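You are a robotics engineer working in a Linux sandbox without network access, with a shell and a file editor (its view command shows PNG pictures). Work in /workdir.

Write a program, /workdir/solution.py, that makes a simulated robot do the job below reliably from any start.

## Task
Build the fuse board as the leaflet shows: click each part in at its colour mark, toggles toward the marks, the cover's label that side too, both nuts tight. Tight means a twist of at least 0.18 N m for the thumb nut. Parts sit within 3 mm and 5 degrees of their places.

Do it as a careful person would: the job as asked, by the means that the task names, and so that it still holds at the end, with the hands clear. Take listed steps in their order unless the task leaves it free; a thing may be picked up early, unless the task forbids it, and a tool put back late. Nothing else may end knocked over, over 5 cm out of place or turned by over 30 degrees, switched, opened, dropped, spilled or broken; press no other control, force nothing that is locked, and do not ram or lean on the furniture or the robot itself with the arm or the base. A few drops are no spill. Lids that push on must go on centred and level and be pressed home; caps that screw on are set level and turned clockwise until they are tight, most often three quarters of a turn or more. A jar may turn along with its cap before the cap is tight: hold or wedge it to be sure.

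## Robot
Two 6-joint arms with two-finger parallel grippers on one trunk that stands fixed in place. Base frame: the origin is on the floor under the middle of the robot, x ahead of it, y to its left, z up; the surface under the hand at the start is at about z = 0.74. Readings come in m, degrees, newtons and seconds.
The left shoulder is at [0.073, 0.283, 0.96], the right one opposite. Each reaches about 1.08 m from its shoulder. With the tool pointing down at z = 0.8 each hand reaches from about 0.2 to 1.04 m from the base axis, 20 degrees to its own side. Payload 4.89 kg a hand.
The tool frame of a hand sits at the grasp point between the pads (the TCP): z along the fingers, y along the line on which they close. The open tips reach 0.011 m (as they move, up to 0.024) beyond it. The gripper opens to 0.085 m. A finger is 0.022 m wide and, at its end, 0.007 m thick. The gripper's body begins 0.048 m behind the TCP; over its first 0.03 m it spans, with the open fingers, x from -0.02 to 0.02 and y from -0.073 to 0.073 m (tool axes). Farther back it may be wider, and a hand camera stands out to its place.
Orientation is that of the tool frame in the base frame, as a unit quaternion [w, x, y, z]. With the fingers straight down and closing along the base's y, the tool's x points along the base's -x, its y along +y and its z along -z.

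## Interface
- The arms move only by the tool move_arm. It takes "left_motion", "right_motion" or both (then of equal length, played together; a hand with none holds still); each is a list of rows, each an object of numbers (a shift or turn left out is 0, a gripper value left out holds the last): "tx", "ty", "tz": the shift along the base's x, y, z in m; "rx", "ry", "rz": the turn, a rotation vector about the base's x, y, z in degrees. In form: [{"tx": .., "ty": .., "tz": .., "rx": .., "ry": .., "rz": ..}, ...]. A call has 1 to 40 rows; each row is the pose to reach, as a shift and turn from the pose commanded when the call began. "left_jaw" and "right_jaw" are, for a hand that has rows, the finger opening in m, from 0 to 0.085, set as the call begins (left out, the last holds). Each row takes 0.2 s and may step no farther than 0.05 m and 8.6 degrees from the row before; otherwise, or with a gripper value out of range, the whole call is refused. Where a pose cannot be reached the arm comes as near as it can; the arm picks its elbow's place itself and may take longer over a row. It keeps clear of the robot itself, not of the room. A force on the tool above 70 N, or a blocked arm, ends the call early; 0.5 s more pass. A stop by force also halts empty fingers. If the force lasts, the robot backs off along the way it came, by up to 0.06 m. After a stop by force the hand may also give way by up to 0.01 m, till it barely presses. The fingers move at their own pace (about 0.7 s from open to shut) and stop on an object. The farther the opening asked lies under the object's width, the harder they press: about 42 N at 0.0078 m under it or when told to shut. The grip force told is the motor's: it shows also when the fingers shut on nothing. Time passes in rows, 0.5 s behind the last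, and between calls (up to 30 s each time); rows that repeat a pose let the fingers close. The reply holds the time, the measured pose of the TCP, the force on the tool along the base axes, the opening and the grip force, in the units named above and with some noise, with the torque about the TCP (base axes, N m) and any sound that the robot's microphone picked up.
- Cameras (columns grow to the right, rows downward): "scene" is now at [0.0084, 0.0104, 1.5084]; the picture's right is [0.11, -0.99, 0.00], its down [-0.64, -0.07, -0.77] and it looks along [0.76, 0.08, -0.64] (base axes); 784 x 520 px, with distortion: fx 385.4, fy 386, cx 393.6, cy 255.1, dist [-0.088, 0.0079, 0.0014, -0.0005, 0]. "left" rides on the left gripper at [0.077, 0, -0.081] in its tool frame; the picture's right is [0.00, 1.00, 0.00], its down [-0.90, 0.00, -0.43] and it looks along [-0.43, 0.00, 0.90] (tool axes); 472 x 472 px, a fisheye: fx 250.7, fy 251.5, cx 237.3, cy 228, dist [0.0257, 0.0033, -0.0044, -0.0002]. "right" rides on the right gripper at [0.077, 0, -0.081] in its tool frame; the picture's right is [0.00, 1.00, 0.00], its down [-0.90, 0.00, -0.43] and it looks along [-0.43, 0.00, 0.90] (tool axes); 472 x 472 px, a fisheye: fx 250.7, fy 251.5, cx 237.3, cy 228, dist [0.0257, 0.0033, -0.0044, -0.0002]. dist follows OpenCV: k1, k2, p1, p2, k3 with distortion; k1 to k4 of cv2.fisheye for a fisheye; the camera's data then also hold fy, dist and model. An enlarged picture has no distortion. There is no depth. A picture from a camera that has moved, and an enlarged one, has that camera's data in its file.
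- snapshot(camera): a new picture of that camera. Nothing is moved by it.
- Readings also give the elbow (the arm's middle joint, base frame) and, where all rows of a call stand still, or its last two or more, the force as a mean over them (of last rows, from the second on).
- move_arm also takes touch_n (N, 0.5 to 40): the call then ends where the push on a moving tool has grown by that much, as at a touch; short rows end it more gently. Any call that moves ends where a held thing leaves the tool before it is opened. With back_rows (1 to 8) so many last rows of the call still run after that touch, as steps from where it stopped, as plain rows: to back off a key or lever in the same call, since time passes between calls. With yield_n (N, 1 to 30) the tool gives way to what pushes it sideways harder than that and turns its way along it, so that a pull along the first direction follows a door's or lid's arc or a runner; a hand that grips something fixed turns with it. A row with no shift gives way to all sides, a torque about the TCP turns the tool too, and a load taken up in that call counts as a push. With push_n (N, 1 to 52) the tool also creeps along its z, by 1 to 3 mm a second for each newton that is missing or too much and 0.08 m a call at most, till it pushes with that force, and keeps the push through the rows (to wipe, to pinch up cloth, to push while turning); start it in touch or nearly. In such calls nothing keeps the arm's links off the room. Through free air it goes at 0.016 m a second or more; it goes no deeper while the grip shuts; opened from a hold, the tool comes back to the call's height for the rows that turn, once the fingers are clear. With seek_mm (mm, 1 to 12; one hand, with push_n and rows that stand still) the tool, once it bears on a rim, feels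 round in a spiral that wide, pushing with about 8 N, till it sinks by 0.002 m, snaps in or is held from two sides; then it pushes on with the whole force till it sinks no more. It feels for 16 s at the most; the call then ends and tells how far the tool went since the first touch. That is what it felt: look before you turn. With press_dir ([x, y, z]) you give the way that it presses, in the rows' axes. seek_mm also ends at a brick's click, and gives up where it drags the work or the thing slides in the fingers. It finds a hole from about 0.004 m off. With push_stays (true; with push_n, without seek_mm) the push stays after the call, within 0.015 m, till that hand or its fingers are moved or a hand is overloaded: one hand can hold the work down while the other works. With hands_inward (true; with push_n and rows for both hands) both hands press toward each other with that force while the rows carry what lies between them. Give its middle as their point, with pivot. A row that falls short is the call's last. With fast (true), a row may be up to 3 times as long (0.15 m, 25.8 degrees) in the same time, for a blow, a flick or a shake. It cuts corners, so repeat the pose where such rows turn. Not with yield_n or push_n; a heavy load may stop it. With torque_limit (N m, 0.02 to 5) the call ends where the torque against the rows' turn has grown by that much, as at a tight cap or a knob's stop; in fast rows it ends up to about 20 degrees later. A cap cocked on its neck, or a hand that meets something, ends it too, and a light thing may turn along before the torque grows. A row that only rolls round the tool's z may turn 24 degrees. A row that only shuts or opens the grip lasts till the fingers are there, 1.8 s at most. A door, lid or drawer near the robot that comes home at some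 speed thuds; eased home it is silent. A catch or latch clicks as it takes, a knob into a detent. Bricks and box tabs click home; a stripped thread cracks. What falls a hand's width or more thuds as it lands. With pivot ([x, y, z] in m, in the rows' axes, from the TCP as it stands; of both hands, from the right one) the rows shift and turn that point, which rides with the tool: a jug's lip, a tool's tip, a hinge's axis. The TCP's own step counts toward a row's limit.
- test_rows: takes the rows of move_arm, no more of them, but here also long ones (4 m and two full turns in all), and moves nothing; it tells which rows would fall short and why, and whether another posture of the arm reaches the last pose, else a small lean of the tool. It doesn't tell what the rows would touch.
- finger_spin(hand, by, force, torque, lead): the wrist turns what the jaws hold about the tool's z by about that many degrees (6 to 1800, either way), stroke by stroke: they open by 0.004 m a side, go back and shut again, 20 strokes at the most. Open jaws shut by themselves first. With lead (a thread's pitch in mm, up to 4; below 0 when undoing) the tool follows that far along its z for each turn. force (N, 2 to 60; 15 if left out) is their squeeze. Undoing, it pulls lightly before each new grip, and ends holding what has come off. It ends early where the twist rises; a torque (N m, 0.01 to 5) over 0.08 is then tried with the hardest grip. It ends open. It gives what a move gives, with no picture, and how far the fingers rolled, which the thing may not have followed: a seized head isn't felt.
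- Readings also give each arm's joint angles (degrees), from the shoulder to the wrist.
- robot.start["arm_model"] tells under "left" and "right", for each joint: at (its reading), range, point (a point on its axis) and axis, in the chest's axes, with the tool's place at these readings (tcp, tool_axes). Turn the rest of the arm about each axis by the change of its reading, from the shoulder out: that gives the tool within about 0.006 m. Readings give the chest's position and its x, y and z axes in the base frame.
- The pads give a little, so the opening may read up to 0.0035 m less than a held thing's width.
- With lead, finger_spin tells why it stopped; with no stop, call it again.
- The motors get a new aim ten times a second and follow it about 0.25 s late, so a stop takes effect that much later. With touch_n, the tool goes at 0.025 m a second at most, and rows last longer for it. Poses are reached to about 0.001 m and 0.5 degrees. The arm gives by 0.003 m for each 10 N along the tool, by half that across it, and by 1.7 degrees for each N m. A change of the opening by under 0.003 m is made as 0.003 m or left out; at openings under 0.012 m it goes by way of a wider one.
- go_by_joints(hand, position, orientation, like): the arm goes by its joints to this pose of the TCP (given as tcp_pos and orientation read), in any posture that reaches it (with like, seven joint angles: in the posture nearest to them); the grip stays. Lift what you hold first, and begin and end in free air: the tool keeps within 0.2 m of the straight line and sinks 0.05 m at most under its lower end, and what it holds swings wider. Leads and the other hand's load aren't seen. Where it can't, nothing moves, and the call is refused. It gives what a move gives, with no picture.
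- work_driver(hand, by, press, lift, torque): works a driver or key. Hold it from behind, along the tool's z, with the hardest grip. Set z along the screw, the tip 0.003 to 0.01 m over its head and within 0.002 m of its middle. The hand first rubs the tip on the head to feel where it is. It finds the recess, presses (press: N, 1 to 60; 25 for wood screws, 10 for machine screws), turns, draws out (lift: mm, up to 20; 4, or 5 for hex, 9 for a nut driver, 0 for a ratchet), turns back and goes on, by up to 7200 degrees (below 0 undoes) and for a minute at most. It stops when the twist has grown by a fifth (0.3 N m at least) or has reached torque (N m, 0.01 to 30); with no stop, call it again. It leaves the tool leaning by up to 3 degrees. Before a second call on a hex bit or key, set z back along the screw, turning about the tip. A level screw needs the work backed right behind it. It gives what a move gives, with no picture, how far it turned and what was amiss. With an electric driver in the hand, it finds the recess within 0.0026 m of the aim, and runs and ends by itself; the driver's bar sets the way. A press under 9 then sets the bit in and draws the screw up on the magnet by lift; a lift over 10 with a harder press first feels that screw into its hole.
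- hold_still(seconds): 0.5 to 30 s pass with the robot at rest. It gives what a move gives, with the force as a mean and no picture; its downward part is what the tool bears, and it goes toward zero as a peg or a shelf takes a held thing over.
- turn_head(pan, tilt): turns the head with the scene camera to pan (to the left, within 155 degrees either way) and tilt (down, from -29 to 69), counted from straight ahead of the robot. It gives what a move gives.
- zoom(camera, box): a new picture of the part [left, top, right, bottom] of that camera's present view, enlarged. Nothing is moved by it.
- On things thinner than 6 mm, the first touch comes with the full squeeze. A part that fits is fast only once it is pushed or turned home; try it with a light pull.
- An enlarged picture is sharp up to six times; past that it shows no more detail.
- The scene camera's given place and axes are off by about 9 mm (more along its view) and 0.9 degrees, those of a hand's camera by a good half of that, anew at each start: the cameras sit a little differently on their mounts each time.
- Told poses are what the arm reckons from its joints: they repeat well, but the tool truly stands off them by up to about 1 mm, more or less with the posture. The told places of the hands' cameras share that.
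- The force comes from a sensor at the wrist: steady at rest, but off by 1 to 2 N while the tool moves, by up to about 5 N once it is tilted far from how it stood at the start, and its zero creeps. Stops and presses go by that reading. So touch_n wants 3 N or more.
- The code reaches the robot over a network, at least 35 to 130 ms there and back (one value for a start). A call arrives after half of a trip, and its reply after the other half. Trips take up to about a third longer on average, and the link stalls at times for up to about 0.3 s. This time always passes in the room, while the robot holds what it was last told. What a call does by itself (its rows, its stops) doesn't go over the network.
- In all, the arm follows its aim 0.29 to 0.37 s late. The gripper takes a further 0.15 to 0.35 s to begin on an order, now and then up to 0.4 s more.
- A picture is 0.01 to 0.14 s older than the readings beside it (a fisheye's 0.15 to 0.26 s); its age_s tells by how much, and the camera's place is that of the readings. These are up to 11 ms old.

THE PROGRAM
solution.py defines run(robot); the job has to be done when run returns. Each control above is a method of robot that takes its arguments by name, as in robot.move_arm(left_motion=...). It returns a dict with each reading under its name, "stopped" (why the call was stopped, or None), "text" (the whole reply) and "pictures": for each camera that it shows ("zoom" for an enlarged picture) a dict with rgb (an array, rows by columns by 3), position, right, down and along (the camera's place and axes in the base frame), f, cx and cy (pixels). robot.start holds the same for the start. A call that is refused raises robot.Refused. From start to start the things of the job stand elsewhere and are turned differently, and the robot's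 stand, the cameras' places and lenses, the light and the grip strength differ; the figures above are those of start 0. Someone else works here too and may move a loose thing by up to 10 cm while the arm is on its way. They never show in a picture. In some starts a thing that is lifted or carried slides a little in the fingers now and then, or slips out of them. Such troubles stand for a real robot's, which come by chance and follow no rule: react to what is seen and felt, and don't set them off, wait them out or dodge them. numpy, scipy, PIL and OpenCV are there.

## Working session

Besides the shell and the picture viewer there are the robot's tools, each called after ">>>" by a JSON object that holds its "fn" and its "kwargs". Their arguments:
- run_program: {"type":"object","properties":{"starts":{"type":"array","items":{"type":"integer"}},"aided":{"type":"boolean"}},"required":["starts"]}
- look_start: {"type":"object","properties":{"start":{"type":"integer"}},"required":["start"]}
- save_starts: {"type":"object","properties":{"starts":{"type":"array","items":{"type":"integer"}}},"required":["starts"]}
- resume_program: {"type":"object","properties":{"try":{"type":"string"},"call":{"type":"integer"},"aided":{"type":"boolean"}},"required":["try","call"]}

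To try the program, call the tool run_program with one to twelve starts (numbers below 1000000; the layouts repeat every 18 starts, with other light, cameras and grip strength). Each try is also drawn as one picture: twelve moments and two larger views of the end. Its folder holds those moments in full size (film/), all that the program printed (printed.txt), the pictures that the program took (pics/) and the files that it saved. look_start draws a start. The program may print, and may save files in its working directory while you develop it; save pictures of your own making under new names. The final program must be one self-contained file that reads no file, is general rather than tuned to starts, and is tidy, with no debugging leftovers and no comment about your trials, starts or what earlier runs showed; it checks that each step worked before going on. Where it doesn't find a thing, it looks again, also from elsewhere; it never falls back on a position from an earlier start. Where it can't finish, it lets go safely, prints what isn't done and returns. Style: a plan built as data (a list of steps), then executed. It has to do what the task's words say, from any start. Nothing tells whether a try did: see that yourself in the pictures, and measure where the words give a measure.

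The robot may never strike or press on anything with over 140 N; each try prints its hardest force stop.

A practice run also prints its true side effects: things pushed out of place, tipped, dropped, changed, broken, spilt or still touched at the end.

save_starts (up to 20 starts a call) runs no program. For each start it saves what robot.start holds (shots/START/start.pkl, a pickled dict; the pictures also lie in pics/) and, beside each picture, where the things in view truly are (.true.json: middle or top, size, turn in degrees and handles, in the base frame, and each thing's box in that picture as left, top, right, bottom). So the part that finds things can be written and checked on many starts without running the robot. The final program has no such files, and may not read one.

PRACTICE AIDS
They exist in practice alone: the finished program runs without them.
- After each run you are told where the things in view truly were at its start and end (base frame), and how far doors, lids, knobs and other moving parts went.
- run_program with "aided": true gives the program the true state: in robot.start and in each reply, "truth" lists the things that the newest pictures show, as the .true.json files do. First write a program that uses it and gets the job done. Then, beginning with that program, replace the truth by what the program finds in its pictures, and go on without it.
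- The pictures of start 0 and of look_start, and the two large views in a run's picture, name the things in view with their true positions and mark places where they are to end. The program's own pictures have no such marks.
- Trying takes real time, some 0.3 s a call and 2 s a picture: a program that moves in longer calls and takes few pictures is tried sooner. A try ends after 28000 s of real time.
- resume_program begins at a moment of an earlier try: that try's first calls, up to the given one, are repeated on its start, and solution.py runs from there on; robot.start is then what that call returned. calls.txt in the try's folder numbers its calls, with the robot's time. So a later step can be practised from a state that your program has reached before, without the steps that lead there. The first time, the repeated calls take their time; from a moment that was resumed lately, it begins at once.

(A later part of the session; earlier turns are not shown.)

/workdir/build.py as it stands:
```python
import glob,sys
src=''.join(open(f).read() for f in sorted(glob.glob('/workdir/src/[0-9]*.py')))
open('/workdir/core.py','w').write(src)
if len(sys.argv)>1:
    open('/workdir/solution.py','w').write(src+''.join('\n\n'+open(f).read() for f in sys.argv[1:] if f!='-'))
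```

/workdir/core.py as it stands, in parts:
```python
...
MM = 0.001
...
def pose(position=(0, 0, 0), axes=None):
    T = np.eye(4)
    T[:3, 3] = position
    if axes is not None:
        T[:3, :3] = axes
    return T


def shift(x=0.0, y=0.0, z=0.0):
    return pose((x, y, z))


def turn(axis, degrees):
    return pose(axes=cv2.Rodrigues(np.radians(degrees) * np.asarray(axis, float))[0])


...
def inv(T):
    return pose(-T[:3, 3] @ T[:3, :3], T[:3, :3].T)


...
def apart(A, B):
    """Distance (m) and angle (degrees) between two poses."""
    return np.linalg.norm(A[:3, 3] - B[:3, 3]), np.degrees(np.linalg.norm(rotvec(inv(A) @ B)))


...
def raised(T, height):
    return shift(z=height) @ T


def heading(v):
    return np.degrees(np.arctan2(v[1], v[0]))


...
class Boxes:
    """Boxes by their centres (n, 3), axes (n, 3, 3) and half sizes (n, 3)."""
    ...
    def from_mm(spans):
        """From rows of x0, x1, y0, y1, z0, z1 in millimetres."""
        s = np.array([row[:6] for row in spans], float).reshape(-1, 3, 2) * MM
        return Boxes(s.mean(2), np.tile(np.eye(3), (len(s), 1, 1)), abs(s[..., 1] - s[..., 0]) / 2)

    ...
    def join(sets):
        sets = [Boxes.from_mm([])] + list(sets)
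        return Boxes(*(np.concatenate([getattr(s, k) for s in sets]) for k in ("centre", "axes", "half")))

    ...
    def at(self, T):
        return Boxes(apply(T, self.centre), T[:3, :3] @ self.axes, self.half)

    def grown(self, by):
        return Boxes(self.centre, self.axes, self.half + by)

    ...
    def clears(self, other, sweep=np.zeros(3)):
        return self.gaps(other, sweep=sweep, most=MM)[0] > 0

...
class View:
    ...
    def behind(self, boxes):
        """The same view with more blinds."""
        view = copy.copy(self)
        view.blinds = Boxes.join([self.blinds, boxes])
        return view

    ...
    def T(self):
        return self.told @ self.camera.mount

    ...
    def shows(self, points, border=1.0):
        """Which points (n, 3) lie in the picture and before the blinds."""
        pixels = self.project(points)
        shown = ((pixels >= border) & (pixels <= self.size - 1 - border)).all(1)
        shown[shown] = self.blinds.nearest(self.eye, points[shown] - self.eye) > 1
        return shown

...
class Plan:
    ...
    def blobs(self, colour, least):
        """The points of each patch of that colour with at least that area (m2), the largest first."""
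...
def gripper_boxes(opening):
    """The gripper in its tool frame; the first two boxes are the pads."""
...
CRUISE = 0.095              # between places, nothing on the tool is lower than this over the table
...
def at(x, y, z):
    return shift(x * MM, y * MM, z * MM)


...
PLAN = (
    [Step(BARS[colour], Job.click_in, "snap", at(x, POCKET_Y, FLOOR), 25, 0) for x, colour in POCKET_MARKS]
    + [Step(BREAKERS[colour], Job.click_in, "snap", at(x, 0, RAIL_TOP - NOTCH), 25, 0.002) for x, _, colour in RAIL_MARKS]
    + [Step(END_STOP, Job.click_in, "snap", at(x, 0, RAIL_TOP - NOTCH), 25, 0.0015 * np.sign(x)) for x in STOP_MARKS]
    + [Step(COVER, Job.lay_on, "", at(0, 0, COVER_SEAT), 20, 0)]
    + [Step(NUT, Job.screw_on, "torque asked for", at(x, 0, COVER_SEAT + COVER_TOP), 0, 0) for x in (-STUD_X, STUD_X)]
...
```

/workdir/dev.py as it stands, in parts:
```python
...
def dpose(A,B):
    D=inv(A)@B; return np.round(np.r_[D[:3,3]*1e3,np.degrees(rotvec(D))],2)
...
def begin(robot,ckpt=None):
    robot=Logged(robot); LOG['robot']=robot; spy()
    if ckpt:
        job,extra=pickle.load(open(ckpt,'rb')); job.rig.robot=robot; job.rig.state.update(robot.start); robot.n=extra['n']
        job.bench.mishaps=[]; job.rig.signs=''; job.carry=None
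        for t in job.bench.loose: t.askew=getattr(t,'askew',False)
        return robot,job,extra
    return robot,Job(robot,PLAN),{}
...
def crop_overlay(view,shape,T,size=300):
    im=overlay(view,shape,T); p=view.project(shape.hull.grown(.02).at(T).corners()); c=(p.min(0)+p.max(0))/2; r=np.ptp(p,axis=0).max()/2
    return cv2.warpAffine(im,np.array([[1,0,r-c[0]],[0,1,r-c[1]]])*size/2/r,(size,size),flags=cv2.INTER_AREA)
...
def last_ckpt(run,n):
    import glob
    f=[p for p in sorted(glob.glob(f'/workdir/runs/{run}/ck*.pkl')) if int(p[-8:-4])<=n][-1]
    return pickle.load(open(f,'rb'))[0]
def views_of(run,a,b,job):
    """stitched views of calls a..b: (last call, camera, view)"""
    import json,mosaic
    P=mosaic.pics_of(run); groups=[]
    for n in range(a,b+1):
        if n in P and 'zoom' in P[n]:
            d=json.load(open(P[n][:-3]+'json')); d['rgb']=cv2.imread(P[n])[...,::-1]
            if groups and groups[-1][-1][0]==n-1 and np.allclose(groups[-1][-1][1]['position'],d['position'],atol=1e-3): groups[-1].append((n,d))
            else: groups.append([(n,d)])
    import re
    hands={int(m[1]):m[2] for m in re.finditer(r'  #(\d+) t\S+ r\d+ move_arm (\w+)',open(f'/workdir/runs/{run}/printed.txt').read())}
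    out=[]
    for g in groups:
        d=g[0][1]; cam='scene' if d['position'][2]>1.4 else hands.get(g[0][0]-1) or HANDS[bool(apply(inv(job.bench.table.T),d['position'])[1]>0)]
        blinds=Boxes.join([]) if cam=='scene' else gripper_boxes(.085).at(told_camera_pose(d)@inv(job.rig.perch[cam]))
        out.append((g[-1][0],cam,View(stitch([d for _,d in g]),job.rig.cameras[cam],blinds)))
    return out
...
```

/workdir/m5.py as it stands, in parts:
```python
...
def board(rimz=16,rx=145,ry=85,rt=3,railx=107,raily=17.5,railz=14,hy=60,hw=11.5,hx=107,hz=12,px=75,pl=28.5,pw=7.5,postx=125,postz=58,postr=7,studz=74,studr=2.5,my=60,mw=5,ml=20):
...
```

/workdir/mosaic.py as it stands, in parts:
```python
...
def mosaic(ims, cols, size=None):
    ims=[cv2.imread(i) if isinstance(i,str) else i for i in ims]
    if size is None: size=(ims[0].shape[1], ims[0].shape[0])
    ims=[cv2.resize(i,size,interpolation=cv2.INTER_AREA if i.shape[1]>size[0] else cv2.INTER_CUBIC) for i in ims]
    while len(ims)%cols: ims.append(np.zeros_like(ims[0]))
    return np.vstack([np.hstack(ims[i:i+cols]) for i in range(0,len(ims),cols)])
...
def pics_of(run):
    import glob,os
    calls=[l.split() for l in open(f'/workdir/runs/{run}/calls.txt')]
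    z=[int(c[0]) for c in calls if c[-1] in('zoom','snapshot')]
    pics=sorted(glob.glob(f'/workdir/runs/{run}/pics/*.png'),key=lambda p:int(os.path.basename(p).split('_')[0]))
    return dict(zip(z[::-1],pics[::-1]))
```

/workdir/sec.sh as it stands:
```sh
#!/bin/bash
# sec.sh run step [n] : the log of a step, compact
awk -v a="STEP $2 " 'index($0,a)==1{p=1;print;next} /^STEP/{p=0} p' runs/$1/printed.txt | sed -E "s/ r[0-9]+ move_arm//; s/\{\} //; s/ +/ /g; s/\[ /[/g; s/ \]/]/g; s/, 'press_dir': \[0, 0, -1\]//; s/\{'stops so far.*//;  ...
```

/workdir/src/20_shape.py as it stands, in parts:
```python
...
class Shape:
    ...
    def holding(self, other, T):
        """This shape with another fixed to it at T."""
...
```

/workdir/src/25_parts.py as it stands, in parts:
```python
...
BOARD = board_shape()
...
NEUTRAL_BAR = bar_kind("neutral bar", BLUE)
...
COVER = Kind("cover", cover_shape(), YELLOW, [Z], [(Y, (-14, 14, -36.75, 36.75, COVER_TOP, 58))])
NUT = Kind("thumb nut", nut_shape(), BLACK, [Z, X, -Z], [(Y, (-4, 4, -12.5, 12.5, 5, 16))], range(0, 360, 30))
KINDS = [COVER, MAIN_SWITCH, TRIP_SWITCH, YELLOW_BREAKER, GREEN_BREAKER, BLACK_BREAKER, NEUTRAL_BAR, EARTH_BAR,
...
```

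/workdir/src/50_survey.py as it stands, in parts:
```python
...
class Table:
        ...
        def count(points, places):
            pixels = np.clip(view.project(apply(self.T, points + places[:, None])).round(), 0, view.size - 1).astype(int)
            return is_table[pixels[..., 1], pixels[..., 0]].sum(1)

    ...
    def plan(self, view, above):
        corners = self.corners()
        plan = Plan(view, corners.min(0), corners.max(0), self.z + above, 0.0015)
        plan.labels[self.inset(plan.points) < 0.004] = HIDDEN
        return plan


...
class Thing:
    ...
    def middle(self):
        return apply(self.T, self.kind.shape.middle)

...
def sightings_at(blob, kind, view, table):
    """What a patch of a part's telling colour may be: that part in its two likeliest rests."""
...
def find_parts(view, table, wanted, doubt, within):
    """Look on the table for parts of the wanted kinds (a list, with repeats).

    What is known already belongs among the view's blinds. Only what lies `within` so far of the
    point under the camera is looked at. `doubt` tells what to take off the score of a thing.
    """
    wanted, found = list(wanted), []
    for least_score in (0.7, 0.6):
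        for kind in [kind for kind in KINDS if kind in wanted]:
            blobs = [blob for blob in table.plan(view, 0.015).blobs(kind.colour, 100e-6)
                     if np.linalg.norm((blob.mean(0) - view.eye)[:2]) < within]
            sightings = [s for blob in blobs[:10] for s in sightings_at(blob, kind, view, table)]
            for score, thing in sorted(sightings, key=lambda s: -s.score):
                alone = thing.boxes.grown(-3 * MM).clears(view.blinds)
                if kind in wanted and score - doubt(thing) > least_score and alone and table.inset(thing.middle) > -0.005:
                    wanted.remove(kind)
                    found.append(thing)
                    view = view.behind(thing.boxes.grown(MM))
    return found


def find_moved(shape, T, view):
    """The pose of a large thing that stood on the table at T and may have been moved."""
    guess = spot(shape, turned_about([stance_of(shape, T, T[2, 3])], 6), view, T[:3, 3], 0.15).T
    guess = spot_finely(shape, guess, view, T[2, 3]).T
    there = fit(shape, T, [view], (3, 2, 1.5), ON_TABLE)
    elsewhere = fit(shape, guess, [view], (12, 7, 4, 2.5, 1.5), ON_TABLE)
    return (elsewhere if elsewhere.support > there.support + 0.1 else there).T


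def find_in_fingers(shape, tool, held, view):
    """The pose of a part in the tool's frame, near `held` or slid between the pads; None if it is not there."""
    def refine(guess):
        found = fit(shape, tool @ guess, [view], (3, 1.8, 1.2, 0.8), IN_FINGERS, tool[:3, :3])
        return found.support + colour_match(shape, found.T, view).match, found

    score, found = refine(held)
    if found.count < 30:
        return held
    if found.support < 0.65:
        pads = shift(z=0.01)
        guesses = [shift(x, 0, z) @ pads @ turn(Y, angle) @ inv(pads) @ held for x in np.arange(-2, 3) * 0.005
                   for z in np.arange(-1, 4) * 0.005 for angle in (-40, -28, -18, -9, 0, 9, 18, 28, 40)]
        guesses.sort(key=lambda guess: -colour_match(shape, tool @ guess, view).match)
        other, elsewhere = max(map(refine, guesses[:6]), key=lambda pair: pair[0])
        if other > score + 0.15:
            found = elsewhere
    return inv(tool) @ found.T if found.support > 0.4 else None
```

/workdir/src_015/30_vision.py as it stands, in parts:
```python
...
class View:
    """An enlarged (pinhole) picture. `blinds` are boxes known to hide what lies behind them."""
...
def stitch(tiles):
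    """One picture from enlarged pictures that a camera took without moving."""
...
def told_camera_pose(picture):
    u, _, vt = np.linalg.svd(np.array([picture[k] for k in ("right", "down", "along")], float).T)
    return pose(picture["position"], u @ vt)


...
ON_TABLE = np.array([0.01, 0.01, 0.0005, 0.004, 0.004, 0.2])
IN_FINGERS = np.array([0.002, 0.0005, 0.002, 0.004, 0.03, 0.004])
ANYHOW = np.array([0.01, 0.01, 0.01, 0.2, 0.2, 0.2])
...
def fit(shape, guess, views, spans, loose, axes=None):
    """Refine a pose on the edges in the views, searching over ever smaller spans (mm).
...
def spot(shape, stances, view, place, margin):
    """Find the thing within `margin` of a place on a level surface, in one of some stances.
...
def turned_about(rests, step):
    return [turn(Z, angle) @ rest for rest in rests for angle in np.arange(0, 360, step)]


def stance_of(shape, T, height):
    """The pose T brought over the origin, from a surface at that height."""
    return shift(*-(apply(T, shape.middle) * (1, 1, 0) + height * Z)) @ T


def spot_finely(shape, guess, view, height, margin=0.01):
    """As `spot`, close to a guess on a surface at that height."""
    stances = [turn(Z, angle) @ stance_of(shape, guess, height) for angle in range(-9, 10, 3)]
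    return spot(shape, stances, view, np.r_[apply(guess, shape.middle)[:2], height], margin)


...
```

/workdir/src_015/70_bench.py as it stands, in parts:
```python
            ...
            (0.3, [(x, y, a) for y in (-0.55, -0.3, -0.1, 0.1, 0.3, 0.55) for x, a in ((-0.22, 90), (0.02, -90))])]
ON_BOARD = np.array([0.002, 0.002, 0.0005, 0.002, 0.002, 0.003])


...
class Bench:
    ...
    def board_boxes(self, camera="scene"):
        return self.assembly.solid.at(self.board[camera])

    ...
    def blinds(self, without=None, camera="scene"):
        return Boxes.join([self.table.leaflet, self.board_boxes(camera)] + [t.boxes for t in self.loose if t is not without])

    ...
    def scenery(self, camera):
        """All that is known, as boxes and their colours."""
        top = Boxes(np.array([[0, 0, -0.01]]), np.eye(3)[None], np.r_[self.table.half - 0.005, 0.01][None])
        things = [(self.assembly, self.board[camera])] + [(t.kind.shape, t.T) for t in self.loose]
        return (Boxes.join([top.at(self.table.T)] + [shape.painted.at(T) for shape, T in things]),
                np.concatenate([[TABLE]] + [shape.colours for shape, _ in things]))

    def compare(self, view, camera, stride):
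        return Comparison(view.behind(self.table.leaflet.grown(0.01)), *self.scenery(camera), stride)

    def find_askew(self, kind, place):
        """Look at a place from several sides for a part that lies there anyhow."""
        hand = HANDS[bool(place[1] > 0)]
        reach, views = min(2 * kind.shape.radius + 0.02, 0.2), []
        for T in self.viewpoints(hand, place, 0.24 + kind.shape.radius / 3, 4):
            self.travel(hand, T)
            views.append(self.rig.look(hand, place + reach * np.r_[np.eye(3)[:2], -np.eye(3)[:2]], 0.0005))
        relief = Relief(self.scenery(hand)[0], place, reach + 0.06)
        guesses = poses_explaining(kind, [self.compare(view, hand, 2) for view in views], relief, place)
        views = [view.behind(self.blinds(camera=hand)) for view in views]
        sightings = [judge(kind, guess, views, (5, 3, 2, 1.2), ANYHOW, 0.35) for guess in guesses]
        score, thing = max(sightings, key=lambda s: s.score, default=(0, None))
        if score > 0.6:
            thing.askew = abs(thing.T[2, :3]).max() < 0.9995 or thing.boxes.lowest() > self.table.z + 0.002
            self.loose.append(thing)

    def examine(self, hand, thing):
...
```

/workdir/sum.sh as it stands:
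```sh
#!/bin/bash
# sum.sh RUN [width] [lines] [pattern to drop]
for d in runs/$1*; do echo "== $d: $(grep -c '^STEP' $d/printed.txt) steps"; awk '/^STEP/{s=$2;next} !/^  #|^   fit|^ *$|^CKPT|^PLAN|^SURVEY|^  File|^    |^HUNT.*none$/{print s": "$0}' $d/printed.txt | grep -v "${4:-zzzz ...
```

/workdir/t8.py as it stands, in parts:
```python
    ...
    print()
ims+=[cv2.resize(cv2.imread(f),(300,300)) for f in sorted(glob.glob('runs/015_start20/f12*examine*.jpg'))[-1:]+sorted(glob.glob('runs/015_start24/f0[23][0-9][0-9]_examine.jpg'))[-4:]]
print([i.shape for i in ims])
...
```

```bash
cd /workdir && python3 - <<'EOF'
def sub(f,a,b,n=1):
    s=open(f).read(); assert s.count(a)>=1,(f,a); open(f,'w').write(s.replace(a,b) if n==0 else s.replace(a,b,n))
sub('src/25_parts.py',"(-4, 4, -12.5, 12.5, 5, 16)","(-4, 4, -12.5, 12.5, 3.5, 16)")
f='src/70_bench.py'
sub(f,"Boxes.join([self.table.leaflet, self.board_boxes(camera)]","Boxes.join([self.table.backdrop, self.board_boxes(camera)]")
sub(f,"view.behind(self.table.leaflet.grown(0.01))","view.behind(self.table.backdrop.grown(0.01))")
sub(f,'''        return (Boxes.join([top.at(self.table.T)] + [shape.painted.at(T) for shape, T in things]),
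                np.concatenate([[TABLE]] + [shape.colours for shape, _ in things]))''','''        return (Boxes.join([top.at(self.table.T), self.table.leaflet] + [shape.painted.at(T) for shape, T in things]),
                np.concatenate([[TABLE, WHITE]] + [shape.colours for shape, _ in things]))''')
sub(f,'''        if score > 0.6:
            thing.askew''','''        if score > 0.6:
            if kind is NUT:
                thing.T = thing.T @ turn(Z, heading(thing.T[2]))
            thing.askew''')
sub('src/50_survey.py',"clears(view.blinds)","clears(Boxes.join([view.blinds, table.leaflet]))")
s=open('dev.py').read()
s=s.replace("""    return pickle.load(open(f,'rb'))[0]
""","""    job=pickle.load(open(f,'rb'))[0]; upgrade(job.bench); return job
def upgrade(b):
    t=b.table
    if not hasattr(t,'backdrop'):
        sheet=pose(t.leaflet.centre[0],t.leaflet.axes[0])@shift(-.05,0,-.15); w=t.LEAFLET_WIDTH/2
        t.leaflet,t.backdrop=(Boxes.from_mm([(6,100,-w,w,low,300)]).at(sheet) for low in (0,45))
        t.room=Boxes.join([t.room[:3],t.leaflet])
    left=list(b.wanted); A=BOARD; done=[]
    for step in PLAN[::-1]:
        if step.kind in left: left.remove(step.kind)
        else: done.append(step)
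    b.assembly=BOARD
    for step in done[::-1]: b.assembly=b.assembly.holding(step.kind.shape,step.seat)
    return b
""")
s=s.replace("job.bench.mishaps=[]; job.rig.signs=''","upgrade(job.bench); job.bench.mishaps=[]; job.rig.signs=''")
open('dev.py','w').write(s)
EOF
python3 build.py; cat > t10.py <<'EOF'
from dev import *
job=last_ckpt('015_start24',160); b=job.bench
V=views_of('015_start24',258,293,job)
print([(n,c) for n,c,v in V])
ref=list(b.loose); b.loose=[t for t in ref if t.kind is not NEUTRAL_BAR]; b.mishaps=[]
ims=[]
for n,c,v in V:
    v=v.behind(b.blinds())
    for blob in b.table.plan(v,.015).blobs(BLUE,100e-6):
        print(n,c,blob.mean(0).round(3),round(np.linalg.norm((blob.mean(0)-v.eye)[:2]),2))
        for s in sightings_at(blob,NEUTRAL_BAR,v,b.table):
            print('    ',round(s.score,2),s.thing.T[2,:3].round(),s.thing.middle.round(3))
            if s.score: ims.append(cv2.putText(crop_overlay(v,NEUTRAL_BAR.shape,s.thing.T,200),f'{n} {s.score:.2f}',(2,14),0,.5,(0,255,255)))
ims=(ims+[np.zeros((200,200,3),np.uint8)]*12)[:12]
cv2.imwrite('v/a.jpg',np.vstack([np.hstack(ims[:6]),np.hstack(ims[6:])]))
EOF
python3 t10.py
```

```text
[(264, 'right'), (271, 'right'), (279, 'left'), (286, 'left'), (293, 'scene')]
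271 right [0.636 0.021 0.754] 0.18
     0 [ 0.  0. -1.] [0.624 0.007 0.753]
279 left [0.629 0.017 0.754] 0.11
     0.76 [1. 0. 0.] [0.627 0.019 0.767]
     0.78 [ 0. -0. -1.] [0.622 0.01  0.753]
293 scene [0.617 0.011 0.754] 0.61
     0.72 [-0.  1.  0.] [0.618 0.015 0.746]
     0 [ 0.  0. -1.] [0.614 0.011 0.753]
```

View /workdir/v/a.jpg

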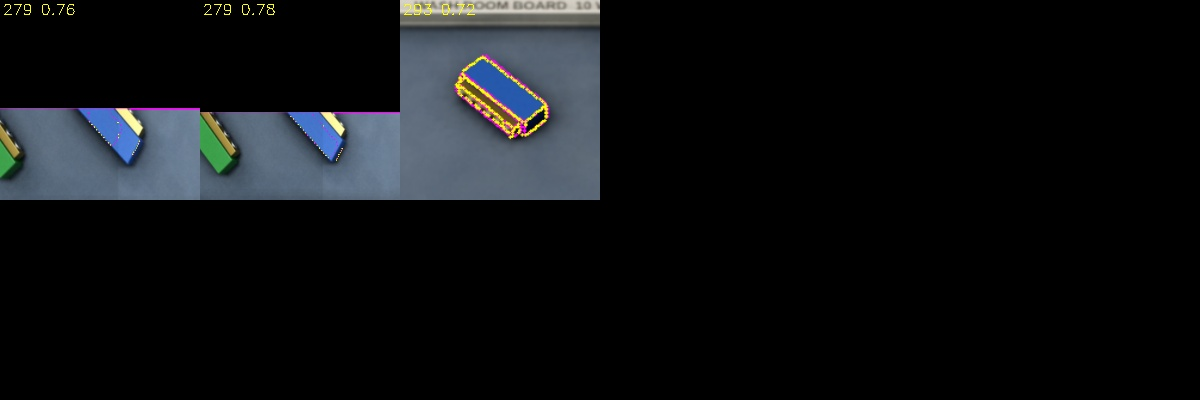

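```bash
cd /workdir && python3 - <<'EOF'
import re,glob,collections,numpy as np
D=collections.defaultdict(list)
for f in sorted(glob.glob('runs/01[345]*/printed.txt')):
    L=open(f).read().split('\n'); kind=''
    for i,l in enumerate(L):
        if l.startswith('STEP'): kind=l.split()[-1]
        m=re.match(r'   fit (\w+) #(\d+) d\[(.*)\] sup(\S+) n(\d+) col\[\s*(\S+)\s+(\S+)\s*\]',l)
        if m: D[m[1],kind].append((float(m[4]),float(m[6]),int(m[5]),int(m[2]),f[5:16]))
for k in sorted(D):
    v=D[k]
    if k[0] in('examine','refine'):
        best={}
        for r in v: best[r[3],r[4]]=max(best.get((r[3],r[4]),(0,0)),r,key=lambda r:r[0]+r[1])
        v=list(best.values())
    s=np.array([r[:3] for r in v])
    print(k,len(v),'sup',np.percentile(s[:,0],[0,5,20,50]).round(2),'col',np.percentile(s[:,1],[0,5,20,50]).round(2),'n',np.percentile(s[:,2],[0,50]), [(r[0],r[3],r[4][2:3]+r[4][9:]) for r in sorted(v)[:3] if r[0]<.55])
EOF
```

```text
('examine', '') 2 sup [0.83 0.83 0.84 0.86] col [0.87 0.87 0.88 0.9 ] n [240. 240.] []Traceback (most recent call last):
  File "<stdin>", line 15, in <module>
ValueError: setting an array element with a sequence. The requested array has an inhomogeneous shape after 1 dimensions. The detected shape was (110,) + inhomogeneous part.
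```

```bash
cd /workdir && cat > fits.py <<'EOF'
import re,glob,collections,numpy as np,sys
D=collections.defaultdict(list)
for f in sorted(glob.glob(f'runs/{sys.argv[1]}*/printed.txt')):
    L=open(f).read().split('\n'); kind=''
    for i,l in enumerate(L):
        if l.startswith('STEP'): kind=l.split()[-1]
        m=re.match(r'   fit (\w+) #(\d+) d\[(.*)\] sup(\S+) n(\d+) col\[\s*(\S+)\s+([\d.]+)\s*\]',l)
        if m: D[m[1],kind].append((float(m[4]),float(m[6]),int(m[5]),int(m[2]),f.split('/')[1]))
for k in sorted(D):
    v=D[k]
    if k[0] in('examine','refine'):
        best={}
        for r in v: best[r[3],r[4]]=max(best.get((r[3],r[4]),(0,-9)),r,key=lambda r:r[0]+r[1])
        v=list(best.values())
    s=np.array([r[:3] for r in v])
    print(*k,len(v),'sup',np.percentile(s[:,0],[0,5,20,50]).round(2),'col',np.percentile(s[:,1],[0,5,50]).round(2),'n',np.percentile(s[:,2],[0,50]).astype(int), *[f'{r[0]}@{r[4][1:3]}_{r[4][9:]}#{r[3]}' for r in sorted(v)[:3] if r[0]<.55])
EOF
python3 fits.py 01[345]
```

```text
examine  2 sup [0.83 0.83 0.84 0.86] col [0.87 0.87 0.9 ] n [240 240]
examine bar 110 sup [0.11 0.58 0.68 0.82] col [-0.45  0.38  0.8 ] n [ 48 168] 0.11@15_24#391 0.12@15_34#153 0.16@15_24#295
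examine breaker 145 sup [0.72 0.79 0.84 0.88] col [0.69 0.76 0.91] n [149 239]
examine cover 20 sup [0.69 0.74 0.76 0.78] col [0.87 0.88 0.9 ] n [327 365]
examine nut 26 sup [0.   0.88 0.9  0.92] col [-1.    0.62  0.74] n [72 72] 0.0@15_20#1283
examine stop 49 sup [0.82 0.92 0.96 0.98] col [0.89 0.93 0.96] n [ 84 118]
examine switch 52 sup [0.77 0.81 0.86 0.9 ] col [0.66 0.73 0.91] n [149 273]
examine_board  1 sup [0.75 0.75 0.75 0.75] col [0.79 0.79 0.79] n [656 656]
examine_board bar 32 sup [0.54 0.89 0.93 0.96] col [0.83 0.85 0.88] n [292 645] 0.54@15_20#141
examine_board breaker 54 sup [0.28 0.46 0.72 0.78] col [0.69 0.73 0.8 ] n [513 637] 0.28@15_22#2081 0.42@15_33#968 0.46@15_22#2142
examine_board cover 16 sup [0.33 0.37 0.4  0.43] col [0.27 0.37 0.59] n [735 810] 0.33@15_33#2019 0.38@15_33#1832 0.38@15_34#1371
examine_board nut 18 sup [0.27 0.29 0.33 0.42] col [0.59 0.7  0.86] n [279 611] 0.27@15_24#1489 0.29@15_24#1546 0.32@15_24#2095
examine_board stop 19 sup [0.36 0.39 0.42 0.6 ] col [0.68 0.69 0.75] n [ 629 1026] 0.36@15_33#1196 0.39@15_24#1175 0.39@15_33#1430
examine_board switch 18 sup [0.39 0.39 0.74 0.81] col [0.7  0.77 0.82] n [479 600] 0.39@15_33#538 0.39@15_33#599
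inspect  1 sup [0.73 0.73 0.73 0.73] col [0.78 0.78 0.78] n [238 238]
inspect bar 31 sup [0.83 0.84 0.86 0.91] col [0.7  0.76 0.84] n [117 142]
inspect breaker 48 sup [0.74 0.76 0.8  0.85] col [0.66 0.67 0.79] n [204 238]
inspect cover 5 sup [0.83 0.83 0.84 0.86] col [0.92 0.92 0.93] n [214 244]
inspect nut 8 sup [0.92 0.92 0.92 0.96] col [0.73 0.75 0.81] n [72 72]
inspect stop 12 sup [0.83 0.86 0.88 0.96] col [0.92 0.92 0.96] n [ 87 108]
inspect switch 16 sup [0.81 0.81 0.84 0.85] col [0.66 0.68 0.8 ] n [289 293]
refine  3 sup [0.72 0.72 0.74 0.76] col [0.78 0.78 0.78] n [171 201]
refine bar 111 sup [0.31 0.69 0.82 0.89] col [0.21 0.57 0.87] n [114 154] 0.31@15_20#157 0.39@15_20#159
refine breaker 179 sup [0.61 0.71 0.75 0.78] col [0.45 0.62 0.77] n [ 90 201]
refine cover 35 sup [0.6  0.63 0.66 0.7 ] col [0.74 0.77 0.89] n [190 246]
refine nut 34 sup [0.72 0.75 0.77 0.81] col [0.65 0.7  0.78] n [69 72]
refine stop 60 sup [0.66 0.75 0.83 0.9 ] col [0.35 0.52 0.9 ] n [ 75 101]
refine switch 60 sup [0.74 0.74 0.78 0.8 ] col [0.48 0.52 0.74] n [113 261]
```

```bash
cd /workdir && for r in runs/013_start7 runs/015*; do echo $r $(awk '/^STEP/{s=$2} /BOARD MOVED/{printf "BM "} /fit examine_board/{if(s>=9){match($0,/sup[0-9.]+/); printf "%s:%s%s ", s, substr($0,RSTART+3,4), $3}}' $r/printed.txt); done; ls runs/013_start7/f*examine_board* | tail -5
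```

```text
runs/013_start7 9:0.80#462 10:0.76#499 11:0.73#536 12:0.78#571 13:0.57#601 14:0.63#630 15:0.58#650
runs/015_start20 BM BM 9:0.71#714 10:0.78#833 11:0.66#894 11:0.65#955 BM 12:0.80#1067 13:0.53#1096 BM 14:0.67#1215 BM BM BM BM
runs/015_start22 BM 9:0.73#1926 BM 10:0.28#2081 10:0.46#2142 11:0.67#2184 12:0.57#2225 13:0.47#2359 14:0.73#2388 15:0.58#2410
runs/015_start24 BM BM BM 9:0.46#987 10:0.76#1023 11:0.60#1063 BM 12:0.39#1175 12:0.67#1236 13:0.51#1265 BM 14:0.38#1369 BM 14:0.38#1428 BM 14:0.27#1489 BM 14:0.29#1546 15:0.34#1563 BM 15:0.43#1782 BM 15:0.35#1843 BM 15:0.42#2034 BM 15:0.32#2095
runs/015_start29 BM BM BM BM BM BM BM 9:0.77#1319 10:0.70#1356 BM 12:0.69#2250 BM 13:0.42#2334 13:0.44#2402 13:0.47#2496 14:0.70#2525 BM BM BM BM
runs/015_start33 BM BM BM BM BM BM 9:0.53#860 9:0.50#877 BM 9:0.52#950 9:0.42#968 BM 9:0.48#1027 9:0.85#1045 10:0.84#1078 BM 11:0.36#1196 BM 11:0.40#1273 BM 11:0.43#1351 BM 11:0.39#1430 BM 12:0.43#1538 BM 12:0.47#1616 13:0.58#1646 BM 13:0.41#1745 BM 13:0.38#1832 BM 13:0.52#1921 BM 13:0.33#2019 BM BM BM BM BM
runs/015_start34 BM BM BM BM BM BM BM 9:0.74#1189 10:0.76#1226 11:0.60#1267 12:0.64#1301 BM 13:0.38#1371 BM 13:0.40#1432 BM 13:0.42#1495 BM 13:0.41#1552 14:0.33#1575 BM 14:0.82#1921 15:0.61#1944
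runs/013_start7/f0536_examine_board.jpg
runs/013_start7/f0571_examine_board.jpg
runs/013_start7/f0601_examine_board.jpg
runs/013_start7/f0630_examine_board.jpg
runs/013_start7/f0650_examine_board.jpg
```

```bash
cd /workdir && python3 - <<'EOF'
import cv2,numpy as np
fs=['013_start7/f0601','013_start7/f0630','015_start20/f1096','015_start34/f1432']
ims=[cv2.imread(f'runs/{f}_examine_board.jpg') for f in fs]; print([i.shape for i in ims])
def box(i):
    s=min(700/i.shape[1],560/i.shape[0]); i=cv2.resize(i,None,fx=s,fy=s,interpolation=cv2.INTER_AREA); o=np.zeros((560,700,3),np.uint8); o[:i.shape[0],:i.shape[1]]=i; return o
ims=list(map(box,ims)); cv2.imwrite('v/a.jpg',np.vstack([np.hstack(ims[:2]),np.hstack(ims[2:])]))
EOF
```

```text
[(925, 874, 3), (876, 925, 3), (924, 911, 3), (792, 473, 3)]
```

View /workdir/v/a.jpg

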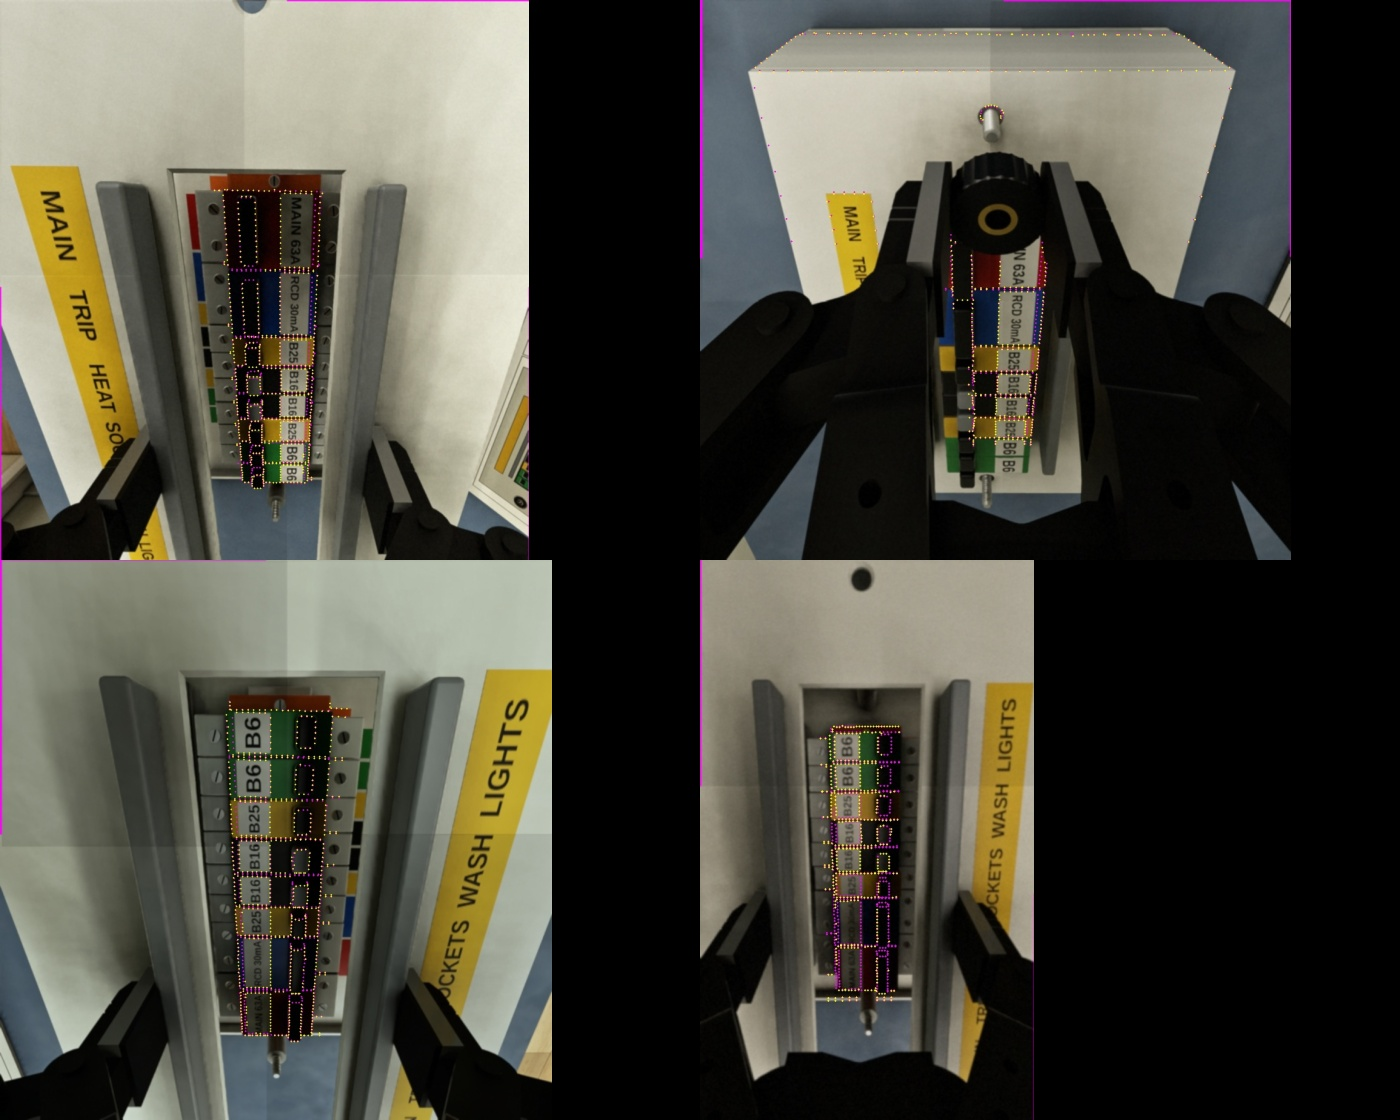

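```bash
cd /workdir && python3 - <<'EOF'
def sub(f,a,b,n=1):
    s=open(f).read(); assert s.count(a)>=1,(f,a); open(f,'w').write(s.replace(a,b) if n==0 else s.replace(a,b,n))
s=open('src/50_survey.py').read()
a=s.index('def find_moved'); b=s.index('def find_in_fingers')
s=s[:a]+'''def find_moved(shape, T, view):
    """Fit a large thing that stood on the table at T; unless that is convincing, try all round."""
    def refine(guess):
        return fit(shape, guess, [view], (3, 2, 1.2, 0.8), ON_BOARD)

    there = refine(T)
    if there.support > 0.68:
        return there
    rough = spot(shape, turned_about([stance_of(shape, T, T[2, 3])], 8), view, T[:3, 3], 0.13).T
    rough = fit(shape, spot_finely(shape, rough, view, T[2, 3]).T, [view], (12, 7, 4), ON_TABLE).T
    guesses = [G @ shift(x, y) for G in (T, rough) for x, y in itertools.product((-0.005, 0, 0.005), repeat=2)]
    fits = sorted((fit(shape, guess, [view], (4, 3), ON_TABLE) for guess in guesses), key=lambda f: -f.support)
    elsewhere = max((refine(f.T) for f in fits[:3]), key=lambda f: f.support)
    return elsewhere if elsewhere.support > there.support + 0.05 and elsewhere.count > there.count / 2 else there


'''+s[b:]
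open('src/50_survey.py','w').write(s)
sub('src/70_bench.py','ON_BOARD = np.array([0.002, 0.002, 0.0005, 0.002, 0.002, 0.003])\n','')
sub('src/30_vision.py','IN_FINGERS =','ON_BOARD = np.array([0.002, 0.002, 0.0005, 0.002, 0.002, 0.003])\nIN_FINGERS =')
EOF
python3 build.py; cat > t11.py <<'EOF'
from dev import *
import glob,re
rng=np.random.default_rng(1)
for run,step,n in (('013_start7',0,None),('013_start7',5,None),('013_start7',11,536),('013_start7',13,601),('013_start7',14,630),('013_start7',15,650),('015_start34',13,1432),('015_start24',14,1369),('015_start22',10,2081),('015_start22',13,2359)):
    txt=open(f'runs/{run}/printed.txt').read()
    sec=txt[txt.index(f'STEP {step} '):]
    if n is None: n=int(re.search(r'fit examine_board #(\d+)',sec)[1])
    job=last_ckpt(run,n); b=job.bench
    after=pickle.load(open([p for p in sorted(glob.glob(f'runs/{run}/ck*.pkl')) if int(p[-8:-4])>n][0],'rb'))[0]
    last=n
    m=[m for m in re.finditer(r'  #(\d+) t\S+ r\d+ move_arm (\w+) .* o([\d.]+)',txt) if int(m[1])<n][-1]; hand=m[2]; op=float(m[3])
    import mosaic,json
    P=mosaic.pics_of(run); tiles=[]
    k=int(re.findall(r'fit refine #(\d+)',txt[:txt.index(f'fit examine_board #{n}')])[-1])
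    for i in range(k+1,n+1):
        d=json.load(open(P[i][:-3]+'json')); d['rgb']=cv2.imread(P[i])[...,::-1]; tiles.append(d)
    tool=told_camera_pose(tiles[0])@inv(job.rig.perch[hand])
    B=b.board[hand]; kind=PLAN[step].kind
    L=B@shift(PLAN[step].aside)@PLAN[step].seat; L=raised(L,b.table.z+CRUISE-L[2,3])
    v=View(stitch(tiles),job.rig.cameras[hand],Boxes.join([gripper_boxes(op).at(tool),kind.shape.solid.at(L)]).grown(MM))
    f0=find_moved(b.assembly,B,v); o=[]
    t=time.time()
    for d,a in ((.003,.4),(.008,0),(.008,2),(.02,4),(.05,10),(.1,20)):
        w=rng.uniform(0,7) if a else 0; G=B@shift(d*np.cos(w),d*np.sin(w))@turn(Z,a); f=find_moved(b.assembly,G,v); e=apart(f.T,f0.T)
        o.append(f'{e[0]*1e3:.1f}/{e[1]:.1f}/{f.support:.2f}')
    print(run,step,f'{f0.support:.2f}',dpose(B,f0.T)[[0,1,5]],*o,f'{(time.time()-t)/6:.1f}s')
EOF
python3 t11.py
```

```text
013_start7 0 1.00 [-0.02  0.2  -0.03] 0.0/0.0/1.00 0.0/0.1/1.00 0.0/0.1/1.00 0.0/0.1/1.00 20.0/0.2/0.59 3.9/5.7/0.21 0.3s
013_start7 5 0.83 [ 0.03 -0.23 -0.  ] 0.0/0.0/0.82 0.2/0.2/0.82 0.2/0.3/0.82 0.3/0.4/0.81 18.1/0.9/0.39 0.6/0.9/0.72 0.5s
013_start7 11 0.73 [ 0.29  0.   -0.01] 0.1/0.1/0.75 0.1/0.1/0.75 0.1/0.1/0.75 0.0/0.0/0.75 56.8/4.0/0.22 18.6/0.2/0.49 0.9s
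013_start7 13 0.57 [ 0.06  0.19 -0.09] 0.2/0.0/0.57 0.4/0.3/0.57 0.3/0.3/0.57 0.4/0.3/0.56 0.4/0.3/0.56 100.5/20.0/0.23 0.9s
013_start7 14 0.66 [-1.19 -0.27 -0.02] 0.1/0.1/0.65 0.1/0.1/0.65 0.2/0.1/0.65 17.4/0.3/0.47 50.3/10.0/0.11 93.4/19.2/0.21 0.9s
013_start7 15 0.63 [ 0.91 -0.53  0.05] 0.7/0.4/0.67 0.8/0.5/0.66 0.7/0.4/0.67 0.8/0.5/0.66 0.8/0.5/0.66 108.3/0.3/0.38 1.0s
015_start34 13 0.41 [-0.38  0.58  0.16] 0.2/0.1/0.40 0.6/0.5/0.42 0.3/0.2/0.42 0.5/0.4/0.42 0.5/0.4/0.42 39.0/179.8/0.31 0.9s
015_start24 14 0.62 [-0.18  0.8   0.12] 0.1/0.1/0.61 0.1/0.1/0.62 0.1/0.1/0.62 0.1/0.1/0.60 51.0/10.0/0.17 98.4/19.9/0.19 0.9s
015_start22 10 0.57 [-0.01  0.18  0.01] 0.2/0.4/0.56 0.2/0.3/0.57 0.2/0.4/0.56 0.1/0.2/0.57 0.1/0.3/0.56 12.2/1.9/0.31 0.8s
015_start22 13 0.39 [-0.28 -0.04 -0.34] 2.6/0.9/0.40 3.6/0.8/0.42 0.4/0.4/0.41 3.7/0.5/0.43 3.0/1.4/0.39 1.0/0.7/0.41 0.9s
```

```bash
cd /workdir && python3 - <<'EOF'
def sub(f,a,b,n=1):
    s=open(f).read(); assert s.count(a)>=1,(f,a); open(f,'w').write(s.replace(a,b) if n==0 else s.replace(a,b,n))
s=open('src/50_survey.py').read()
a=s.index('def find_moved'); b=s.index('def find_in_fingers')
s=s[:a]+'''def find_moved(shape, T, view):
    """Fit a large thing that stood on the table at T; unless that is convincing, try all round."""
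    def refine(guess):
        return fit(shape, guess, [view], (3, 2, 1.2, 0.8), ON_BOARD)

    def best_round(centre, xs, ys, angles):
        guesses = [centre @ shift(x * MM, y * MM) @ turn(Z, a) for x, y, a in itertools.product(xs, ys, angles)]
        fits = sorted((fit(shape, guess, [view], (4, 3), ON_TABLE) for guess in guesses), key=lambda f: -f.support)
        return max((refine(f.T) for f in fits[:4]), key=lambda f: f.support)

    there = refine(T)
    if there.support > 0.68:
        return there
    elsewhere = best_round(T, (-5, 0, 5), (-5, 0, 5), (0,))
    if elsewhere.support < 0.55:
        rough = spot(shape, turned_about([stance_of(shape, T, T[2, 3])], 6), view, T[:3, 3], 0.13).T
        rough = best_round(rough, range(-18, 19, 6), range(-12, 13, 6), (-4, 0, 4))
        elsewhere = max(elsewhere, best_round(rough.T, range(-20, 21, 5), (-5, 0, 5), (0,)), key=lambda f: f.support)
    return elsewhere if elsewhere.support > there.support + 0.1 and elsewhere.count > there.count / 2 else there


'''+s[b:]
open('src/50_survey.py','w').write(s)
EOF
python3 build.py; cat > t12.py <<'EOF'
from dev import *
rng=np.random.default_rng(1)
for run,a,c in (('015_start24',79,115),('015_start24',419,455),('015_start24',617,653),('015_start24',924,960),('015_start24',1101,1137),('015_start24',1380,1416),('015_start34',1590,1640),('015_start22',1764,1800),('015_start29',2560,2600)):
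    job=last_ckpt(run,max(a,120)); b=job.bench
    V=[x for x in views_of(run,a+1,c,job) if x[1]!='scene']
    n,hand,v=max(V,key=lambda x:x[2].shows(b.assembly.solid.at(b.board['scene']).centre).sum()-np.linalg.norm(x[2].eye-b.board['scene'][:3,3]))
    B=b.board[hand]; v=v.behind(b.table.backdrop)
    f0=find_moved(b.assembly,B,v); o=[]
    t=time.time()
    for d,a in ((.003,.4),(.008,0),(.008,2),(.02,4),(.05,10),(.1,20),(.1,-35)):
        w=rng.uniform(0,7) if a else 0; G=B@shift(d*np.cos(w),d*np.sin(w))@turn(Z,a); f=find_moved(b.assembly,G,v); e=apart(f.T,f0.T)
        o.append(f'{e[0]*1e3:.1f}/{e[1]:.1f}/{f.support:.2f}')
    print(run,16-len(b.wanted),f'{f0.support:.2f}',dpose(B,f0.T)[[0,1,5]],*o,f'{(time.time()-t)/7:.1f}s')
EOF
python3 t12.py
```

```text
015_start24 0 1.00 [1.42 0.17 0.03] 0.1/0.1/1.00 0.1/0.1/1.00 0.1/0.1/1.00 0.1/0.1/1.00 0.1/0.1/1.00 0.1/0.1/1.00 0.1/0.1/1.00 0.9s
015_start24 1 0.95 [1.27 2.11 0.23] 0.0/0.1/0.95 0.0/0.0/0.95 0.0/0.1/0.95 0.0/0.1/0.95 0.0/0.1/0.95 0.0/0.1/0.95 0.0/0.1/0.95 1.0s
015_start24 5 0.75 [1.48 0.44 0.02] 0.1/0.0/0.75 0.1/0.0/0.75 0.1/0.0/0.76 0.2/0.1/0.76 0.1/0.0/0.75 0.1/0.0/0.76 0.1/0.0/0.75 1.9s
015_start24 8 0.68 [1.18 0.26 0.03] 0.3/0.2/0.63 0.1/0.0/0.68 0.2/0.1/0.67 0.1/0.0/0.68 0.1/0.0/0.68 0.1/0.0/0.68 0.1/0.0/0.68 2.7s
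015_start24 11 0.62 [ 1.26  0.14 -0.13] 0.0/0.0/0.62 0.0/0.0/0.62 0.0/0.0/0.62 0.0/0.0/0.63 0.0/0.0/0.62 0.0/0.0/0.62 0.0/0.0/0.62 3.8s
015_start24 13 0.57 [ 1.18  0.48 -0.07] 0.3/0.3/0.61 0.3/0.4/0.61 0.3/0.3/0.61 0.3/0.4/0.61 0.3/0.4/0.61 0.3/0.4/0.61 36.6/0.2/0.45 2.9s
015_start34 13 0.63 [  7.24 -15.     0.72] 0.0/0.0/0.63 0.0/0.0/0.63 0.0/0.0/0.63 0.0/0.0/0.63 0.0/0.0/0.63 0.0/0.0/0.63 0.0/0.0/0.63 4.6s
015_start22 6 0.64 [ 0.03 -0.14 -0.04] 0.4/0.4/0.65 0.3/0.3/0.66 0.6/0.4/0.64 0.4/0.4/0.66 0.3/0.5/0.66 0.3/0.5/0.66 0.4/0.4/0.66 2.1s
015_start29 14 0.58 [-0.21  0.66 -0.24] 0.1/0.1/0.58 0.4/0.3/0.58 0.4/0.3/0.58 0.4/0.4/0.58 0.4/0.4/0.58 0.4/0.4/0.58 0.4/0.4/0.58 2.6s
```

```bash
cd /workdir && ./sum.sh 015_start34 150 30 | tail -4 | cut -c1-700; ./sec.sh 015_start34 14 | cut -c1-150 | head -24
```

```text
9: DROP [0.114 0.071] | BOARD MOVED [ 0.09 2.46 -0. -0. 0.09 -0.49] | HUNT #1163 green breaker g3 [1 1 0][-1 0 0][-0.95 0.01 -0.3 ] | sv 1111-1163 askew [green breaker]
13: SLIP | BOARD MOVED [-0.51 3.11 0.01 0.21 0.06 -0.55] | sv 1330-1352 | the board is not where it was | BOARD MOVED [ 0.01 0.11 0. 0. 0. -0.04] | sv 1387-1416 | the board is not where it was | BOARD MOVED [-0. -0.13 -0. 0. 0. 0. ] | sv 1449-1478 | the board is not where it was | BOARD MOVED [-0.07 0.16 0. -0. 0. 0.06] | sv 1511-1533 | the board is not where it was | GIVEUP the cover could not be fitted
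14: the board is not where it was | BOARD MOVED [ 0.09 -0.07 0. -0. 0. -0.06] | HUNT #1909 thumb nut g8 [ 0 -1 0][0 0 1][ 0. -0. 1.] | sv 1588-1909
15: ALLDONE
STEP 14 thumb nut
PLAN thumb nut 0.1s left cost1.6 w25 lean 0->0 tcp[0. 0. 26.3] from [0.543 0.327] to [0.675 0.227] up[0 0 1] F
 #1563 t2091.2 right n13 p[0.4501 -0.3605 1.2699] F[0.7 -0.2 1.3] o0.0853 
 #1564 t2094.6 left n13 {left_jaw: 0.036} p[0.5431 0.3267 0.8453] F[-0.1 -1.7 -0.9] o0.036 
 fit examine #1565 d[-1.29 0.6 -0.03 -0. 0.01 -0.41] sup0.92 n72 col[0.71 1.] f988
 #1566 t2098.3 left n4 {touch_n: 5} p[0.543 0.3282 0.7956] F[0.4 -1.9 -1.6] o0.036 
 #1567 t2100.3 left n2 {touch_n: 5} p[0.5416 0.3282 0.7661] F[1.2 -1.6 -1.5] o0.036 
 #1568 t2101.6 left n1 {left_jaw: 0.013} p[0.5417 0.3281 0.7662] F[0. -1.4 -1.6] o0.026 
 #1569 t2103.1 left n4 p[0.5412 0.3281 0.8616] F[-0.2 -2.2 -0.9] o0.026 
 #1570 t2106.2 left n12 p[0.6747 0.2265 0.8611] F[0. -1.9 -2.3] o0.026 
 fit refine #1571 d[-0.7 -1.65 0.39 0.05 -0.19 0.] sup0.76 n72 col[0.74 1.] f720
 fit examine_board #1575 d[-0.09 0.28 0.21 -0.11 -0.04 0.3] sup0.33 n517 col[0.74 0.62] f717
thumb nut: the board is not where it was
 #1576 t2110.8 left n15 p[0.614 0.3246 0.8603] F[0.1 -1.9 -2.] o0.026 
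 fit refine #1577 d[-0.09 -0.12 -0.03 0. 0.23 -0.] sup0.77 n69 col[0.71 0.98] f720
 #1578 t2115.6 left n4 {touch_n: 5} p[0.614 0.3251 0.7698] F[0.2 -1.7 -1.4] o0.026 
 #1579 t2117.2 left n8 {touch_n: 3} p[0.6141 0.3253 0.7665] F[0.4 -1.8 -0.6] o0.026 TOUCH@6
 #1580 t2118.5 left n1 {left_jaw: 0.037} p[0.614 0.3253 0.7665] F[0.4 -1.8 -1.1] o0.0369 
 #1581 t2120.0 left n4 p[0.6139 0.3252 0.8578] F[0.5 -2.5 -2.] o0.0369 
 #1582 t2122.7 left n10 p[0.45 0.3597 1.2697] F[0.4 -1.9 -1.8] o0.0369 
BOARD MOVED [0.09 -0.07 0. -0. 0. -0.06]
HUNT #1640 thumb nut at [0.72 0.079 0.77] views4 guesses8 2.0s none
HUNT #1649 thumb nut at [0.709 -0.237 0.756] views4 guesses0 2.0s none
HUNT #1664 thumb nut at [0.604 -0.272 0.773] views4 guesses8 2.0s none
```

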